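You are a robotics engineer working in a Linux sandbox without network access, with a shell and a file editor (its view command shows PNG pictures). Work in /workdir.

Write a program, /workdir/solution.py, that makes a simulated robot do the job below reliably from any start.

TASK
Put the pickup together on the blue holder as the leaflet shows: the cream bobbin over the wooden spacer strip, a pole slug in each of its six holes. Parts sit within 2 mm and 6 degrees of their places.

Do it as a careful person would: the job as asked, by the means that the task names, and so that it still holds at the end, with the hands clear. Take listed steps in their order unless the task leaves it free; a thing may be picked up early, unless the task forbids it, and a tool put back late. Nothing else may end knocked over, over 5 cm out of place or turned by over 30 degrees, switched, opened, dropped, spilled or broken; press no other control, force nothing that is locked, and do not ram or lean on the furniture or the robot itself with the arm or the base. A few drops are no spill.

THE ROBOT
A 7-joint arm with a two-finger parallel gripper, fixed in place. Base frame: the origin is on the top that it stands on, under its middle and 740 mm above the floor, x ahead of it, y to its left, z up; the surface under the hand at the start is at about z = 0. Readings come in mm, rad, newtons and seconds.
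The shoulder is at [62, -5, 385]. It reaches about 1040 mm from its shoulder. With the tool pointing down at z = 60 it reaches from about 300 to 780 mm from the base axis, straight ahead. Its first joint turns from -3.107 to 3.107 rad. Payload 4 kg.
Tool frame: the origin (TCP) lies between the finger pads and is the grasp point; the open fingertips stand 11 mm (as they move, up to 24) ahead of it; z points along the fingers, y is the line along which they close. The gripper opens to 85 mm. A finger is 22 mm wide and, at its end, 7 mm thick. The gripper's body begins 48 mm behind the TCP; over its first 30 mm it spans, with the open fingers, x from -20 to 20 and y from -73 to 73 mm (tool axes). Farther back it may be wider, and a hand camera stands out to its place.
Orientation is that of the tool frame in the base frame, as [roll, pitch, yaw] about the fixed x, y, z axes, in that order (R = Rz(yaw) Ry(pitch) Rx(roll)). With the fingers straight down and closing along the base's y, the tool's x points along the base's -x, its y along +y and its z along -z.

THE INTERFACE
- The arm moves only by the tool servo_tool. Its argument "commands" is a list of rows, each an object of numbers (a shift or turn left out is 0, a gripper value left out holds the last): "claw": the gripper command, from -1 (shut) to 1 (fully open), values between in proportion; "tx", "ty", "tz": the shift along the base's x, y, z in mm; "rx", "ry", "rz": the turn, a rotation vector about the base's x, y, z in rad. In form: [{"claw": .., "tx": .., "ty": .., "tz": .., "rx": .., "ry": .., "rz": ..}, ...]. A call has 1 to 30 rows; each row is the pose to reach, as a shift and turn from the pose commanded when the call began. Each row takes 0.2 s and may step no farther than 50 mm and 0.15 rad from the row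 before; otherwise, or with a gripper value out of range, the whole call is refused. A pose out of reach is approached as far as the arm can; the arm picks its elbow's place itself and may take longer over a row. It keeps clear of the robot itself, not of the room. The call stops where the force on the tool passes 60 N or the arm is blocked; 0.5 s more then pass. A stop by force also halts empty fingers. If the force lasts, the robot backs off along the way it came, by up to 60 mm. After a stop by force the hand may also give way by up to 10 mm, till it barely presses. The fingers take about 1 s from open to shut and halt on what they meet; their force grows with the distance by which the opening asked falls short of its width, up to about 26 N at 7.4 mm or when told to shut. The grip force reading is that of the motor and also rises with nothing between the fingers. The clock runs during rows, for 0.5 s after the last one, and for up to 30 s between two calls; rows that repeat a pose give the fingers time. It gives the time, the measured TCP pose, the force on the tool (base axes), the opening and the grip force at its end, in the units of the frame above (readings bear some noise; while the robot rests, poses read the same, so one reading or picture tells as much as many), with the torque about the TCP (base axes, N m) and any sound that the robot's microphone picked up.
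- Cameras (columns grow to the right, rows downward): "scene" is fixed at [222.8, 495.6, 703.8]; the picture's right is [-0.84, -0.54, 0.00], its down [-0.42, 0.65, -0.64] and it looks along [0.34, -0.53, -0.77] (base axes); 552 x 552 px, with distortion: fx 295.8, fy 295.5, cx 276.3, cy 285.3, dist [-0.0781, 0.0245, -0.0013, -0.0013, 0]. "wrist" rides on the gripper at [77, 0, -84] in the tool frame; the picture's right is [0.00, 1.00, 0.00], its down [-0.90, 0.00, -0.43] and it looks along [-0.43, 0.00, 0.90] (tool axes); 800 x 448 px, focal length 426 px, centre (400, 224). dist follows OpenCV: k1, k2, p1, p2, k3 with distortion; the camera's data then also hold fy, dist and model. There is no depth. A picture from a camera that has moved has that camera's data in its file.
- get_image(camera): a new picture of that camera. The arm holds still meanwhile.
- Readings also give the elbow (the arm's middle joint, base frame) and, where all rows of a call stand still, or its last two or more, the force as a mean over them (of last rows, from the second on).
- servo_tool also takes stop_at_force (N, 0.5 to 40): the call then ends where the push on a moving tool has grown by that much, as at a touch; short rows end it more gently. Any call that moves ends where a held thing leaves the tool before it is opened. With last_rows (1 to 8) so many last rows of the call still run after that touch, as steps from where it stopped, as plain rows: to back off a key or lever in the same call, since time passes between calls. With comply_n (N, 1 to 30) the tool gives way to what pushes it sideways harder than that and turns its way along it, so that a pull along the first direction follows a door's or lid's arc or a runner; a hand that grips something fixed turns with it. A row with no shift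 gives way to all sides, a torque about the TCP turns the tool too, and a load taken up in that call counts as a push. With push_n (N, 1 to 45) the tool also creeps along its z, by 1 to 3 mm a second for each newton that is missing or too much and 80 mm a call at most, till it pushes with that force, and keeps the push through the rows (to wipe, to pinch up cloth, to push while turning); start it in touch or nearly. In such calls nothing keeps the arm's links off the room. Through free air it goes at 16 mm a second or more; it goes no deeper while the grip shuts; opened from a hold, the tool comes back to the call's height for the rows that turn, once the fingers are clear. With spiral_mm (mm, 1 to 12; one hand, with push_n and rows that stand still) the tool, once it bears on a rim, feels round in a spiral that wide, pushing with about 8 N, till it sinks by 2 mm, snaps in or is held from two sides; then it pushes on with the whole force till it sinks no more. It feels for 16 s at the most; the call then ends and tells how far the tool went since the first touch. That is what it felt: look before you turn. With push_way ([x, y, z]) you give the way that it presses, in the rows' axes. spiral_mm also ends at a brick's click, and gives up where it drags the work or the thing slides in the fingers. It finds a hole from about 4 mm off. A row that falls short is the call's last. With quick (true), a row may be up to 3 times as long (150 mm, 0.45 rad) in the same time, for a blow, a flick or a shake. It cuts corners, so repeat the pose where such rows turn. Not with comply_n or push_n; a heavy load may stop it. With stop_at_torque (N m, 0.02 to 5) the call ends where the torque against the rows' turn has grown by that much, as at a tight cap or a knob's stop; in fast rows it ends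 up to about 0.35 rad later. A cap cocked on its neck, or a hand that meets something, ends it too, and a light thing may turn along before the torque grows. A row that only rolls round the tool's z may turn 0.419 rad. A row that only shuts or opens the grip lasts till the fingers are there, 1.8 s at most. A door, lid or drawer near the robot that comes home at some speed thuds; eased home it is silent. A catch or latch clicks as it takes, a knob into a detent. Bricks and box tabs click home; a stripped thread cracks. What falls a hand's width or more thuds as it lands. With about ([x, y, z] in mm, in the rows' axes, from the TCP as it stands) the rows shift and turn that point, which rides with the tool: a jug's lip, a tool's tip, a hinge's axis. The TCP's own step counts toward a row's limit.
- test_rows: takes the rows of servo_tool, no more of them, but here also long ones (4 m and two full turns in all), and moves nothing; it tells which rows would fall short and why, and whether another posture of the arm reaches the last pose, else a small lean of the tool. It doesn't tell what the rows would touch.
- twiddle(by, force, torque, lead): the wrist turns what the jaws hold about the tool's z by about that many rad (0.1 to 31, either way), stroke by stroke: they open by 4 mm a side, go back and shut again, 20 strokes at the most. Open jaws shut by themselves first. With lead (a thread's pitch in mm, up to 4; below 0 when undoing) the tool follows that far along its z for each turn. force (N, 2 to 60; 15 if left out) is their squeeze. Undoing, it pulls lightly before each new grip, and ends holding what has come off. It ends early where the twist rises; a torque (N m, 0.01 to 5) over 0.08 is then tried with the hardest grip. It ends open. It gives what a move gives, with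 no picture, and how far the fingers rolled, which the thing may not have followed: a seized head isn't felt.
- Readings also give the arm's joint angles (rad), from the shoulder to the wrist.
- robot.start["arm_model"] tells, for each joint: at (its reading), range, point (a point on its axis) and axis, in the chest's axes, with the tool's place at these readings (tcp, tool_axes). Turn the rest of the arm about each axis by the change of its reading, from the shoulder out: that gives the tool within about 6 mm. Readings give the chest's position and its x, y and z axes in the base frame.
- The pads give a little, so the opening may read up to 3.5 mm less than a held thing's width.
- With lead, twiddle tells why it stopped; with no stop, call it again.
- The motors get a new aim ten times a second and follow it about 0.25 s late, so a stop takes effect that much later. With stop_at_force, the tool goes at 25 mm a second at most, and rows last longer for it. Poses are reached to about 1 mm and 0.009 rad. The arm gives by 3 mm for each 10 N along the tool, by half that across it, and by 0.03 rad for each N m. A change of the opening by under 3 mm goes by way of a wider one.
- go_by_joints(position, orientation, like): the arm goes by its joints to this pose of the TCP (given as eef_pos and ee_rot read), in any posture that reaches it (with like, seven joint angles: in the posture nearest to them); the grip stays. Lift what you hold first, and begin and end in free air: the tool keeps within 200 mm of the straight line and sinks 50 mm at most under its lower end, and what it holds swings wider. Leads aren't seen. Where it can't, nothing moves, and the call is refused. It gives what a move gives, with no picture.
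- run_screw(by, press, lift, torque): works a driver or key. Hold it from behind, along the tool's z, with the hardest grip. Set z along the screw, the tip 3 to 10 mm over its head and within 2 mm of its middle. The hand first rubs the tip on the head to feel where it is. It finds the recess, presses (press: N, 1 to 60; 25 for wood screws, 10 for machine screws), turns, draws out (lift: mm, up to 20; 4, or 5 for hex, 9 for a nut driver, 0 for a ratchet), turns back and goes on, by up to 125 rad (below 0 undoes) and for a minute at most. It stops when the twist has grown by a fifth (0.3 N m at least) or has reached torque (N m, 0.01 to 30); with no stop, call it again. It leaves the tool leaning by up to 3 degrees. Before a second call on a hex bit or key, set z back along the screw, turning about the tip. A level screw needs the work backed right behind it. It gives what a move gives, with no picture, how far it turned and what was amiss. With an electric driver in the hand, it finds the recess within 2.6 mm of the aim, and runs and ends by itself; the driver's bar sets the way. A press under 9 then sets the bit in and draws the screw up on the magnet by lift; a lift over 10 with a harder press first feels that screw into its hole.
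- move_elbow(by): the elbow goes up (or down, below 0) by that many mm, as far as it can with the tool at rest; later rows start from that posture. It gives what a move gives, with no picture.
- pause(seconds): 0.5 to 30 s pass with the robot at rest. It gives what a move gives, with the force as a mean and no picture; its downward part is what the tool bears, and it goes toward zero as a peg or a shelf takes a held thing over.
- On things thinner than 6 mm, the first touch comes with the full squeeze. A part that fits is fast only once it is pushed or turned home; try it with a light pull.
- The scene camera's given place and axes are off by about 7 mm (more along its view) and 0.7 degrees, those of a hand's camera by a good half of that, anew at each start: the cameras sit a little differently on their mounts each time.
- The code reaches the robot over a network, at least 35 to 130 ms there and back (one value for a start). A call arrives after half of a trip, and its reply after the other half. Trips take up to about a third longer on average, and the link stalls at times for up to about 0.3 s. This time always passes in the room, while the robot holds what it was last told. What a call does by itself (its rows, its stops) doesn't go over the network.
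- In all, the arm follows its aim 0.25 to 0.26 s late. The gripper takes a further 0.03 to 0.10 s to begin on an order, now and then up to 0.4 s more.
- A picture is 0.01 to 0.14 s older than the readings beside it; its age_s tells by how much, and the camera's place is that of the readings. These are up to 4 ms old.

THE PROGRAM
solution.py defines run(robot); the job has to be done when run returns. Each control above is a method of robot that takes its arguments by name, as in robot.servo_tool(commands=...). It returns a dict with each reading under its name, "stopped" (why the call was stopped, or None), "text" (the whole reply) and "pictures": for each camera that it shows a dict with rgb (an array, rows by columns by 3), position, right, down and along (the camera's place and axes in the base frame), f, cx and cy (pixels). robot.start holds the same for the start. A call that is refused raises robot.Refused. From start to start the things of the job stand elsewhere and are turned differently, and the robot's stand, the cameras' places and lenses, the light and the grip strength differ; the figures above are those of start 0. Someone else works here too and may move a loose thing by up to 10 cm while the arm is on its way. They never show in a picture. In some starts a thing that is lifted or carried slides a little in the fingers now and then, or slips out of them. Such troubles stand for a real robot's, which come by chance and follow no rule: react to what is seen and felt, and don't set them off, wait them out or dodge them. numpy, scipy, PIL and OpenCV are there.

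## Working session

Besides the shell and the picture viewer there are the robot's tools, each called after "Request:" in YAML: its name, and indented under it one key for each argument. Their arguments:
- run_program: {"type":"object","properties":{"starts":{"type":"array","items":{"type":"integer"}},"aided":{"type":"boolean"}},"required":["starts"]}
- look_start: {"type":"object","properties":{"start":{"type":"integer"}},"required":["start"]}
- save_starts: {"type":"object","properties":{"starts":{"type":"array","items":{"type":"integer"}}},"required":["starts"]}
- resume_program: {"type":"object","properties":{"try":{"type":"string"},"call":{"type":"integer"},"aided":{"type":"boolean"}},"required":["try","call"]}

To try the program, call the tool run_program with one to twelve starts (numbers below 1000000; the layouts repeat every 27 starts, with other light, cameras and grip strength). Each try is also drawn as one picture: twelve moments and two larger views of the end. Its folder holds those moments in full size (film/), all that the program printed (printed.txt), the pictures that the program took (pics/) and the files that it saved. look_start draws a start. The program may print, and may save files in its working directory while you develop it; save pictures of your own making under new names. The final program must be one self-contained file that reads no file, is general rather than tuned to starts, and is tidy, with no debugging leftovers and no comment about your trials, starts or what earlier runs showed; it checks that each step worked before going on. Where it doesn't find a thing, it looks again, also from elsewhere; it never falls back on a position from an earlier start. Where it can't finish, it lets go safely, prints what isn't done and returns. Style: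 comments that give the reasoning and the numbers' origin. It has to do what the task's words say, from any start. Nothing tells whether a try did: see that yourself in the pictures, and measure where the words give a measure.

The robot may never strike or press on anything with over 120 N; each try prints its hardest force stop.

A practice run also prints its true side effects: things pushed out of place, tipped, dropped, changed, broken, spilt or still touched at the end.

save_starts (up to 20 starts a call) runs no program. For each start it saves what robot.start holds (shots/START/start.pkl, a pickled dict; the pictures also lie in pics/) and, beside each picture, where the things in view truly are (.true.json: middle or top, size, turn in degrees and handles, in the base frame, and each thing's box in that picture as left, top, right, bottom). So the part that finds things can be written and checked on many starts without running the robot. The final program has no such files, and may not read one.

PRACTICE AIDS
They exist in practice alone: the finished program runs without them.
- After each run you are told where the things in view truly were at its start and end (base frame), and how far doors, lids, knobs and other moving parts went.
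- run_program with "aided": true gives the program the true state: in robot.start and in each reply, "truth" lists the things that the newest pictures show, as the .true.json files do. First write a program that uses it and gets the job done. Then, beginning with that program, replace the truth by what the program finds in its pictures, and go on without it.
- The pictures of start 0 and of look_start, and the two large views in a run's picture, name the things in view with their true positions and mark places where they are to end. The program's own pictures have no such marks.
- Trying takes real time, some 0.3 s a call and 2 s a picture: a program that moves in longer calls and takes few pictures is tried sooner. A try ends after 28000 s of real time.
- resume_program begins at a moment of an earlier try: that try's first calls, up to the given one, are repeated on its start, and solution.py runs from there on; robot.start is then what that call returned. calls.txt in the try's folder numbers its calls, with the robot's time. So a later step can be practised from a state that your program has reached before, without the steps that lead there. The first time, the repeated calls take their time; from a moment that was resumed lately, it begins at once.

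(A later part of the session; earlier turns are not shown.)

```bash
cd /workdir && sed -n 330,645p solution.py; cat src/h_holder.py
```

```text
    local = apply(to_camera, points)
    depth = np.maximum(local[:, 2:], 1.0)
    pixels = view.centre + view.f * local[:, :2] / depth
    along = tangents @ to_camera[:3, :3].T
    along = along[:, :2] - local[:, :2] / depth * along[:, 2:]
    # An edge that points at the camera is only a dot.
    keep = view.inside(pixels, 3) & (local[:, 2] > 30) & (np.linalg.norm(along, axis=1) > 0.2)
    for other, place in (*others, (view.fingers, view.tool)):
        keep[keep] = ~other.hides(apply(inv(place) @ T, points[keep]),
                                  apply(inv(place), camera[:3, 3]))
    normals = unit(along) @ [[0, 1], [-1, 0]]
    return points[keep], local[keep], pixels[keep], normals[keep], weights[keep]


def find_edges(view, pixels, normals, reach):
    """Looks along each normal for the colour step that is strong and near.

    Gives its distance in pixels and a weight from 0 (none) to 1 (a clear step).
    """
    steps = np.arange(-np.ceil(reach) - 1.5, np.ceil(reach) + 1.51, 0.5)
    line = pixels[:, None] + steps[:, None] * normals[:, None]
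    aside = 0.8 * (normals @ [[0, 1], [-1, 0]])[:, None]
    colours = sum(sample(view.image, line + k * aside) for k in (-1, 0, 1)) / 3
    slope = np.linalg.norm(colours[:, 2:] - colours[:, :-2], axis=2)
    left, middle, right = slope[:, :-2], slope[:, 1:-1], slope[:, 2:]
    # Steps count in proportion to the light there; wood grain stays under about 0.04 a pixel.
    contrast = middle / (colours[:, 2:-2].mean(2) + 0.2)
    clear = contrast ** 2 / (contrast ** 2 + 0.1 ** 2)
    merit = np.sqrt(clear * np.minimum(contrast, 0.5)) * np.exp(-(steps[2:-2] / reach) ** 2)
    merit[(middle < left) | (middle <= right)] = 0
    row, best = np.arange(len(pixels)), merit.argmax(1)
    left, middle, right = left[row, best], middle[row, best], right[row, best]
    fine = 0.25 * (right - left) / np.maximum(2 * middle - left - right, 1e-6)
    found = merit[row, best] > 0
    return np.where(found, steps[2:-2][best] + fine, 0), clear[row, best] * found


def edge_terms(view, shape, T, reach, others=()):
    """Misses (pixels), weights and their derivatives by a nudge of the thing and of the mount."""
    points, local, pixels, normals, weights = edges_in_view(view, shape, T, others, reach)
    miss, clear = find_edges(view, pixels, normals, reach)
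    by_local = np.c_[normals, -(normals * local[:, :2]).sum(1) / local[:, 2]]
    by_local *= view.f / local[:, 2:]
    by_own = by_local @ (inv(view.camera) @ T)[:3, :3]
    return (miss, weights, clear, np.c_[by_own, np.cross(points, by_own)],
            -np.c_[by_local, np.cross(local, by_local)])


def fit(shape, T, views, reaches=(6, 4, 3, 2, 1.5, 1.5), others=(), prior=None, spread=None):
    """Moves the pose T till the shape's edges lie on those of the pictures.

    reaches: how far (pixels) edges are looked for, round by round. prior and spread: a pose
    that is expected, and how far (mm and rad, own axes) the thing may be from it.
    """
    prior = T if prior is None else prior
    # Misses of neighbouring edge points go together, so that each counts as 1 pixel of error.
    pull = np.diag(1 / np.square(np.r_[10, 10, 10, 0.5, 0.5, 0.5] if spread is None else spread))
    for reach in reaches:
        normal, right = pull.copy(), pull @ offset(T, prior)
        for view in views:
            miss, weights, clear, by_thing, _ = edge_terms(view, shape, T, reach, others)
            weights = weights * clear / (1 + (miss / (0.35 * reach)) ** 2)
            normal += by_thing.T @ (by_thing * weights[:, None])
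            right += by_thing.T @ (weights * miss)
        T = nudge(T, np.linalg.solve(normal, right))
    return T


def match(shape, T, views, others=(), least=12):
    """The share of the shape's edges, 0 to 1, that the pictures show where they should be."""
    found = total = 0.0
    for view in views:
        _, _, pixels, normals, weights = edges_in_view(view, shape, T, others)
        miss, clear = find_edges(view, pixels, normals, 1.5)
        found += (weights * clear * np.exp(-(miss / 1.0) ** 2)).sum()
        total += weights.sum()
    return found / max(total, least)


def calibrate(hand, shape, T, views, reaches, spread):
    """Fits the camera's mount error together with the pose of a thing that stands still.

    The pictures have to come from several sides, since only a turn of the hand tells the two
    apart. The mount is off by about 4 mm and 0.007 rad. The thing alone leaves up to 1 mm of error
    to the side, just where it matters: at the fingers. A picture of the shut fingers removes it.
    """
    prior = T
    pull = np.diag(1 / np.square(np.r_[spread, 4, 4, 4, 0.007, 0.007, 0.007]))
    for reach in reaches:
        normal = pull.copy()
        right = pull @ np.r_[offset(T, prior), offset(hand.mount_error, np.eye(4))]
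        for view in views:
            seen = (SHUT_FINGERS, view.tool) if view.width < 1 else (shape, T)
            miss, weights, clear, by_thing, by_mount = edge_terms(view, *seen, reach)
            weights = weights * clear / (1 + (miss / (0.35 * reach)) ** 2)
            both = np.c_[by_thing, by_mount]
            if view.width < 1:
                both *= [0, 0, 0, 0, 0, 0, 1, 0, 0, 0, 1, 1]
            normal += both.T @ (both * weights[:, None])
            right += both.T @ (weights * miss)
        step = np.linalg.solve(normal, right)
        T, hand.mount_error = nudge(T, step[:6]), nudge(hand.mount_error, step[6:])
    return T


# ---------------------------------------------------------------------------------------------
# The arm and its hand.
# ---------------------------------------------------------------------------------------------

# The hand camera's usual place in the tool frame, as the pictures' data give it.
CAMERA = pose([76.85, 0, -85.3], rot_y(np.radians(-25.5)) @ rot_z(np.pi / 2))
# From arm_model: shoulder, lengths of upper arm and forearm, wrist joint to TCP.
SHOULDER = np.array([60.0, 0.0, 385.0])
UPPER_ARM, FOREARM, WRIST = 421.0, 314.0, 309.5
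POINT_DOWN = np.diag([-1.0, 1.0, -1.0])
OPEN = 85.0


class Setback(Exception):
    """A step didn't work out."""


def tip_ahead(width):
    """How far the fingertips stand ahead of the TCP at an opening (felt on a flat top)."""
    return np.interp(width, [0, 8, 21, 32, 42, 53, 64, 75, 85],
                     [24.2, 24.4, 24.2, 23.6, 22.5, 20.7, 18.1, 14.8, 11.0])


def gripper_shape(width):
    """Pads, fingers and links in the tool frame, outlined from the hand camera's pictures."""
    shape, tip, inner = Shape(), tip_ahead(width), width / 2
    for s in (1, -1):
        shape.box((-11.3, 11.3), (s * (inner - 0.4), s * (inner + 7.5)), (tip - 38, tip + 0.4))
        shape.box((-11, 11), (s * (inner + 7), s * (inner + 14)), (tip - 20, tip - 6), 0, 0)
        shape.box((-13, 13), (s * (inner + 2), s * (inner + 20)), (tip - 48, tip - 18), 0, 0)
        shape.box((-20, 20), (s * (inner + 1), s * 75), (tip - 75, tip - 40), 0, 0)
    return shape


def shut_fingers():
    """The outer edges of the fingertips' light faces, weighted to count more than all else."""
    shape = Shape(0.5)
    for y in (5.7, -5.7):
        shape.line((11.5, y, 4), (11.5, y, 18), (1, 0, 0), (1, 0, 0), 30, 0)
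    return shape


SHUT_FINGERS = shut_fingers()


def tool_turn(yaw, tilt=(0.0, 0.0)):
    """The tool turned by yaw about the vertical, then tilted by a level rotation vector."""
    return rot([*tilt, 0]) @ rot_z(yaw) @ POINT_DOWN


def yaw_and_tilt(T):
    tilt = swing(-UP, T[:3, 2])
    return heading(tilt.T @ T[:3, :3] @ POINT_DOWN), rotvec(tilt)[:2]


def wrist_of(T):
    return T[:3, 3] - WRIST * T[:3, 2] - SHOULDER


def bearing(T):
    """The direction from the shoulder to the wrist, seen from above."""
    wrist = wrist_of(T)
    return np.arctan2(wrist[1], wrist[0])


def spin_of(T):
    """About the last joint's angle: 0 with the camera away from the robot, +-pi toward it."""
    return wrap(yaw_and_tilt(T)[0] - bearing(T) + np.pi)


def reachable(T, spare=12.0):
    """Whether the arm gets there with so many mm of its length to spare."""
    wrist = wrist_of(T)
    far = np.linalg.norm(wrist)
    if not 250 + spare < far < UPPER_ARM + FOREARM - spare:
        return False
    bend = np.arccos((far ** 2 + FOREARM ** 2 - UPPER_ARM ** 2) / (2 * far * FOREARM))
    forearm = rot(unit(np.cross(UP, wrist)) * bend) @ wrist / far
    return forearm @ T[:3, 2] > np.cos(1.95)   # the sixth joint ends at 2.04 rad


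def way(A, B, pace=40.0, laps=0):
    """Poses from A to B, one for each row, eased in and out; laps are full turns on top."""
    (yaw, tilt), (_, tilt_b) = yaw_and_tilt(A), yaw_and_tilt(B)
    turn = wrap(spin_of(B) - spin_of(A)) + wrap(bearing(B) - bearing(A)) + 2 * np.pi * laps
    shift = B[:3, 3] - A[:3, 3]
    count = int(np.ceil(max(np.linalg.norm(shift) / pace, abs(turn) / 0.115, 1e-6)))
    while True:
        share = np.arange(count + 1) / count
        share -= 0.2 * np.sin(2 * np.pi * share) / (2 * np.pi)
        poses = [pose(A[:3, 3] + s * shift, tool_turn(yaw + s * turn, tilt + s * (tilt_b - tilt)))
                 for s in share]
        # A row may turn by 0.15 rad.
        most = max(np.linalg.norm(offset(*pair)[3:]) for pair in zip(poses, poses[1:]))
        if most < 0.14:
            return poses[1:]
        count = int(count * most / 0.14) + 1


def shifted(T, shift):
    return pose(T[:3, 3] + shift, T[:3, :3])


class Hand:
    """Moves the tool to poses of the base frame and keeps the newest readings."""

    def __init__(self, robot):
        self.robot = robot
        self.mount, self.mount_error = CAMERA, np.eye(4)
        self.mount_readings = []
        self.read(robot.start)

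    def read(self, reply):
        self.pose = pose(reply["eef_pos"], Rotation.from_euler("xyz", reply["ee_rot"]).as_matrix())
        self.joints = np.array(reply["joint angles"], float)
        self.width = reply["width"]
        self.stopped = reply["stopped"]
        self.reply = reply

    def look(self):
        view = View(self.robot.get_image(camera="wrist")["pictures"]["wrist"], self)
        # The camera's given place on the tool can be 4 mm from the usual one; its axes are the
        # same. Each reading of the tool's place tells it to 0.2 mm.
        axes = view.given[:3, :3] @ CAMERA[:3, :3].T
        self.mount_readings.append((view.given[:3, 3] - self.reply["eef_pos"]) @ axes)
        self.mount = pose(np.median(self.mount_readings, 0), CAMERA[:3, :3])
        self.pose = view.tool
        return view

    def spin_at(self, T):
        """About the last joint's angle at T, if it turns the short way from here."""
        return self.joints[6] + wrap(spin_of(T) - spin_of(self.pose))

    def rows(self, poses):
        steps = [np.r_[T[:3, 3] - self.pose[:3, 3], rotvec(T[:3, :3] @ self.pose[:3, :3].T)]
                 for T in poses]
        return [dict(zip(("tx", "ty", "tz", "rx", "ry", "rz"), map(float, step)))
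                for step in steps]

    def servo(self, rows, **options):
        try:
            self.read(self.robot.servo_tool(commands=rows, **options))
        except self.robot.Refused as refusal:
            raise Setback(str(refusal)) from refusal

    def follow(self, poses, tend_elbow=True):
        """Through free air along the poses. Tells whether the tool got to the last one."""
        while poses:
            # Rows are turns from the call's start, so that one call has to stay under half a turn.
            poses = way(self.pose, poses[0], 48) + poses[1:]
            count = int(np.ceil(len(poses) / np.ceil(len(poses) / 21)))
            ahead, poses = poses[:count], poses[count:]
            self.servo(self.rows(ahead))
            miss = offset(self.pose, ahead[-1])
            if self.stopped or np.linalg.norm(miss[:3]) > 5 or np.linalg.norm(miss[3:]) > 0.03:
                return False
            if tend_elbow:
                self.lift_elbow()
        return True

    def go(self, T, pace=40.0):
        return self.follow(way(self.pose, T, pace), False)

    def feel(self, shift, step=1.0, force=2.5):
        """Moves by a shift in short rows till the tool touches something; tells whether it did.

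        A plain call draws a fresh offset of about 0.5 mm; a complying one keeps the last.
        """
        count = max(1, int(round(np.linalg.norm(shift) / step)))
        for part in np.array_split(np.arange(count), -(-count // 30)):
            poses = [shifted(self.pose, np.multiply(shift, (k + 1) / count))
                     for k in range(len(part))]
            self.servo(self.rows(poses), stop_at_force=force, comply_n=15)
            if self.stopped:
                return True
        return False

    def rub(self, shift, force=4.0):
        """Draws the tool along by a level shift while it presses down."""
        count = int(np.linalg.norm(shift) / 1.5) + 1
        shares = np.r_[0, 0, np.arange(1, count + 1) / count, 1, 1, 1]
        self.servo(self.rows([shifted(self.pose, share * shift) for share in shares]), push_n=force)

    def grip(self, width):
        claw = float(np.clip(width / (OPEN / 2) - 1, -1, 1))
        self.servo([{"claw": claw}])

    def lift_elbow(self):
        """Left to itself, the elbow drifts sideways and down, to where the leaflets stand."""
        wrist = wrist_of(self.pose)
        far = np.linalg.norm(wrist)
        along = (UPPER_ARM ** 2 - FOREARM ** 2 + far ** 2) / (2 * far)
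        most = np.sqrt(max(UPPER_ARM ** 2 - along ** 2, 0)) * np.hypot(*wrist[:2]) / far
        now = self.reply["elbow"][2] - SHOULDER[2] - along * wrist[2] / far
        if now < 0.6 * most - 15:
            with suppress(self.robot.Refused):
                self.read(self.robot.move_elbow(by=float(0.9 * most - now)))

    def untwist(self):
        """Takes the arm by its joints to a posture like the one it began in; the tool stays."""
        like = np.array(self.robot.start["joint angles"], float)
        like[0] += bearing(self.pose) - np.arctan2(*self.robot.start["eef_pos"][1::-1])
        like[6] = spin_of(self.pose)
        with suppress(self.robot.Refused):
            self.read(self.robot.go_by_joints(
                position=self.pose[:3, 3].tolist(), like=like.tolist(),
                orientation=Rotation.from_matrix(self.pose[:3, :3]).as_euler("xyz").tolist()))


# ---------------------------------------------------------------------------------------------
# The parts. All sizes were measured with the hand camera, by fitting these models to close


# ---------------------------------------------------------------------------------------------
# Finding the holder, and calibrating the hand camera on it.
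# ---------------------------------------------------------------------------------------------

def blobs(mask, least):
    """The pixels (column, row) of each connected patch of a mask that has at least so many."""
    labels, _ = ndimage.label(mask)
    for label, box in enumerate(ndimage.find_objects(labels), 1):
        rows, columns = np.nonzero(labels[box] == label)
        if len(rows) >= least:
            yield np.c_[columns + box[1].start, rows + box[0].start]


def on_level(eye, rays, z):
    """Where rays from an eye meet the height z."""
    return eye + rays * ((z - eye[2]) / np.minimum(rays[..., 2:], -0.05))


def bluish(rgb, glare=False):
    """Blue paint; unlike the teal guitar, it has less green than blue. Glare bleaches it to grey,
    while wood keeps under 0.8 of blue to its red."""
    red, green, blue = np.moveaxis(cv2.blur(rgb.astype(np.float32), (3, 3)) + 5, 2, 0)
    if glare:
        return (blue > 0.92 * red) & (blue > 0.96 * green)
    return (blue > 1.12 * red) & (blue > 1.04 * green)


def frame_of(points):
    """Middle, length, width and direction of the least rectangle round points, from above."""
    middle, (a, b), angle = cv2.minAreaRect(points[:, :2].astype(np.float32))
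    return np.array(middle), max(a, b), min(a, b), np.radians(angle + 90 * (b > a))


def blue_places(picture):
    """Where the scene camera shows blue on the bench, the likeliest for the holder first."""
    axes = np.array([picture["right"], picture["down"], picture["along"]], float)
    places = []
    for pixels in (*blobs(bluish(picture["rgb"]), 60), *blobs(bluish(picture["rgb"], True), 60)):
        local = np.c_[(pixels - [picture["cx"], picture["cy"]]) / picture["f"],
                      np.ones(len(pixels))]
        points = on_level(np.array(picture["position"], float), unit(local @ axes), 20)
        middle, length, width, _ = frame_of(points)
        new = all(np.linalg.norm(middle - place[:2]) > 60 for _, place in places)
        ahead = middle[0] > 200 and np.linalg.norm(middle) < 750
        if new and ahead and 60 < length < 150 and 35 < width < 95:
            places.append((abs(length - 112) + abs(width - 60), np.r_[middle, 20]))
    return [place for _, place in sorted(places, key=lambda p: p[0])]


def holder_in(view):
    """The holder's pose if a picture shows it, with the brown rack on its +x side."""
    eye, best = view.camera[:3, 3], (0.3, None)
    for pixels in (*blobs(bluish(view.rgb), 600), *blobs(bluish(view.rgb, True), 600)):
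        middle, length, width, angle = frame_of(on_level(eye, view.rays(pixels), 20))
        if not (95 < length < 140 and 50 < width < 90):
            continue
        for turn in (angle, angle + np.pi):
            T = fit(HOLDER, pose([*middle, BOARD_TOP], rot_z(turn)), [view], (10, 8, 6, 4, 3, 2),
                    spread=[20, 20, 3, 0.005, 0.005, 0.2])
            rack, _ = view.project(apply(T, [(x, y, 4) for x in (95, 120, 160, 185)
                                             for y in (-65, -35, -5)]))
            board, _ = view.project(apply(T, [(-x, -y, 0) for x in (75, 95, 140, 185)
                                              for y in (-40, 0, 45)]))
            if min(view.inside(rack).sum(), view.inside(board).sum()) < 4:
                continue
            rack, board = (np.median(sample(view.image, p[view.inside(p)]), 0)
                           for p in (rack, board))
            # The rack is brown: much darker than the board, and unlike the fingers not grey.
            if rack[1] < 0.75 * board[1] and rack[0] > 1.1 * rack[2]:
                best = max(best, (match(HOLDER, T, [view]), T), key=lambda b: b[0])
    return best[1]


def find_holder(bench, scene):
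    """Looks from high up at whatever is blue, and round the place where the hand began.

    The walls aren't known yet, so that the hand goes nowhere else. Turning the camera over a
    place shows all within 400 mm of it.
    """
    hand = bench.hand
    places = blue_places(scene)[:2] + [hand.pose[:3, 3] * [1, 1, 0]]
    for spins in ((1.5, 0.3), (-0.9, -2.1, 2.4)):
        for place in places:
            for spin in spins:
                yaw = bench.yaw_for(place, spin * np.sign(hand.robot.start["joint angles"][6]))
                view = bench.look_at(place, 440, slanted(yaw, 0.15), yaw, (0, -40), HIGH)
                T = holder_in(view) if view else None
                if T is not None:
                    return pose([*T[:2, 3], BOARD_TOP], rot_z(heading(T)))
    raise Setback("the blue holder was not found")


def calibrate_on_holder(bench, views, reaches):
    # The holder stands level, and its height is known from the touch.
    bench.holder = calibrate(bench.hand, HOLDER, bench.holder, views, reaches,
                             [20, 20, 0.02, 1e-4, 1e-4, 0.1])


def measure_holder(bench):
    """Pictures from all round, near and far, tell the mount's error; a touch tells the height."""
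    hand, side = bench.hand, np.sign(bench.hand.joints[6])
    top, views = apply(bench.holder, [0, 0, HOLDER_TOP]), []
    for spin, far, slant, pixel in ((2.3, 300, 0.1, (-210, -100)), (1.4, 185, 0.0, (140, -40)),
                                    (0.5, 200, 0.6, (-140, -40)), (-0.5, 300, 0.1, (210, -100)),
                                    (-1.4, 185, 0.0, (-140, -40)), (-2.3, 190, 0.55, (70, -40))):
        yaw = bench.yaw_for(top, side * spin)
        views += filter(None, [bench.look_at(top, far, slanted(yaw, slant), yaw, pixel)])
    calibrate_on_holder(bench, views, (24, 20, 16, 12, 8, 6, 4, 3, 2, 2))
    hand.grip(0)
    yaw = min((heading(bench.holder) + k * np.pi / 2 for k in range(4)),
              key=lambda y: abs(wrap(y - bench.yaw_for(top, -side * 1.7))))
    bench.travel(pose(apply(bench.holder, [0, 0, HOLDER_TOP + tip_ahead(0) + 8]), tool_turn(yaw)))
    if not hand.feel(-16 * UP):
        raise Setback("the holder's top was not felt")
    views.append(hand.look())
    bench.holder[2, 3] = hand.pose[2, 3] - tip_ahead(0) - HOLDER_TOP
    hand.go(shifted(hand.pose, 40 * UP))
    views.append(hand.look())
    hand.grip(OPEN)
    calibrate_on_holder(bench, views, (6, 4, 3, 2, 2, 1.5, 1.5))
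    return views


def survey(bench, wide=False, aside=0):
    """Pictures of the board and a hand's width round it, each place from several sides.

    aside (0, 1 or 2) gives other standpoints, and with them other glare and other shadows.
    """
    side, views = np.sign(bench.hand.joints[6]), []
    lanes = ((145, 1.7, 1), (35, 0, -1), (-75, -1.7, 1))
    xs = (-205, -110, -15, 80, 175, 270)
    if wide:
        lanes = ((240, 1.7, 1), (135, 0.6, -1), (30, -0.6, 1), (-75, -1.7, -1))
        xs = (-250, -160, -65, 30, 125, 220, 320)
    for y, spin, sense in lanes:
        for x in xs[::sense]:
            point = apply(bench.holder, [x + 30 * aside, y, 0])
            yaw = bench.yaw_for(point, side * (spin + (0, 0.6, -0.6)[aside]))
            views.append(bench.look_at(point, 245 - 20 * aside, slanted(yaw, 0.15), yaw, (0, -40)))
    return [view for view in views if view]


def look_round(bench, place, radius):
    """Pictures of a place and of what is within a radius of it and a little more."""
    start = yaw_and_tilt(bench.hand.pose)[0]
    views = [bench.look_at(place + rot_z(start + k * np.pi / 3) @ [radius, 0, 0], 240,
                           slanted(start, 0.15)) for k in range(6)]
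    return [view for view in views if view]
```

```bash
cd /workdir && cp solution.py /tmp/final_v045.py && rm -rf /tmp/src_v045 && cp -r src /tmp/src_v045 && md5sum solution.py
```

```text
df25f494f5e8b27d176c9828f93d72e4  solution.py
```

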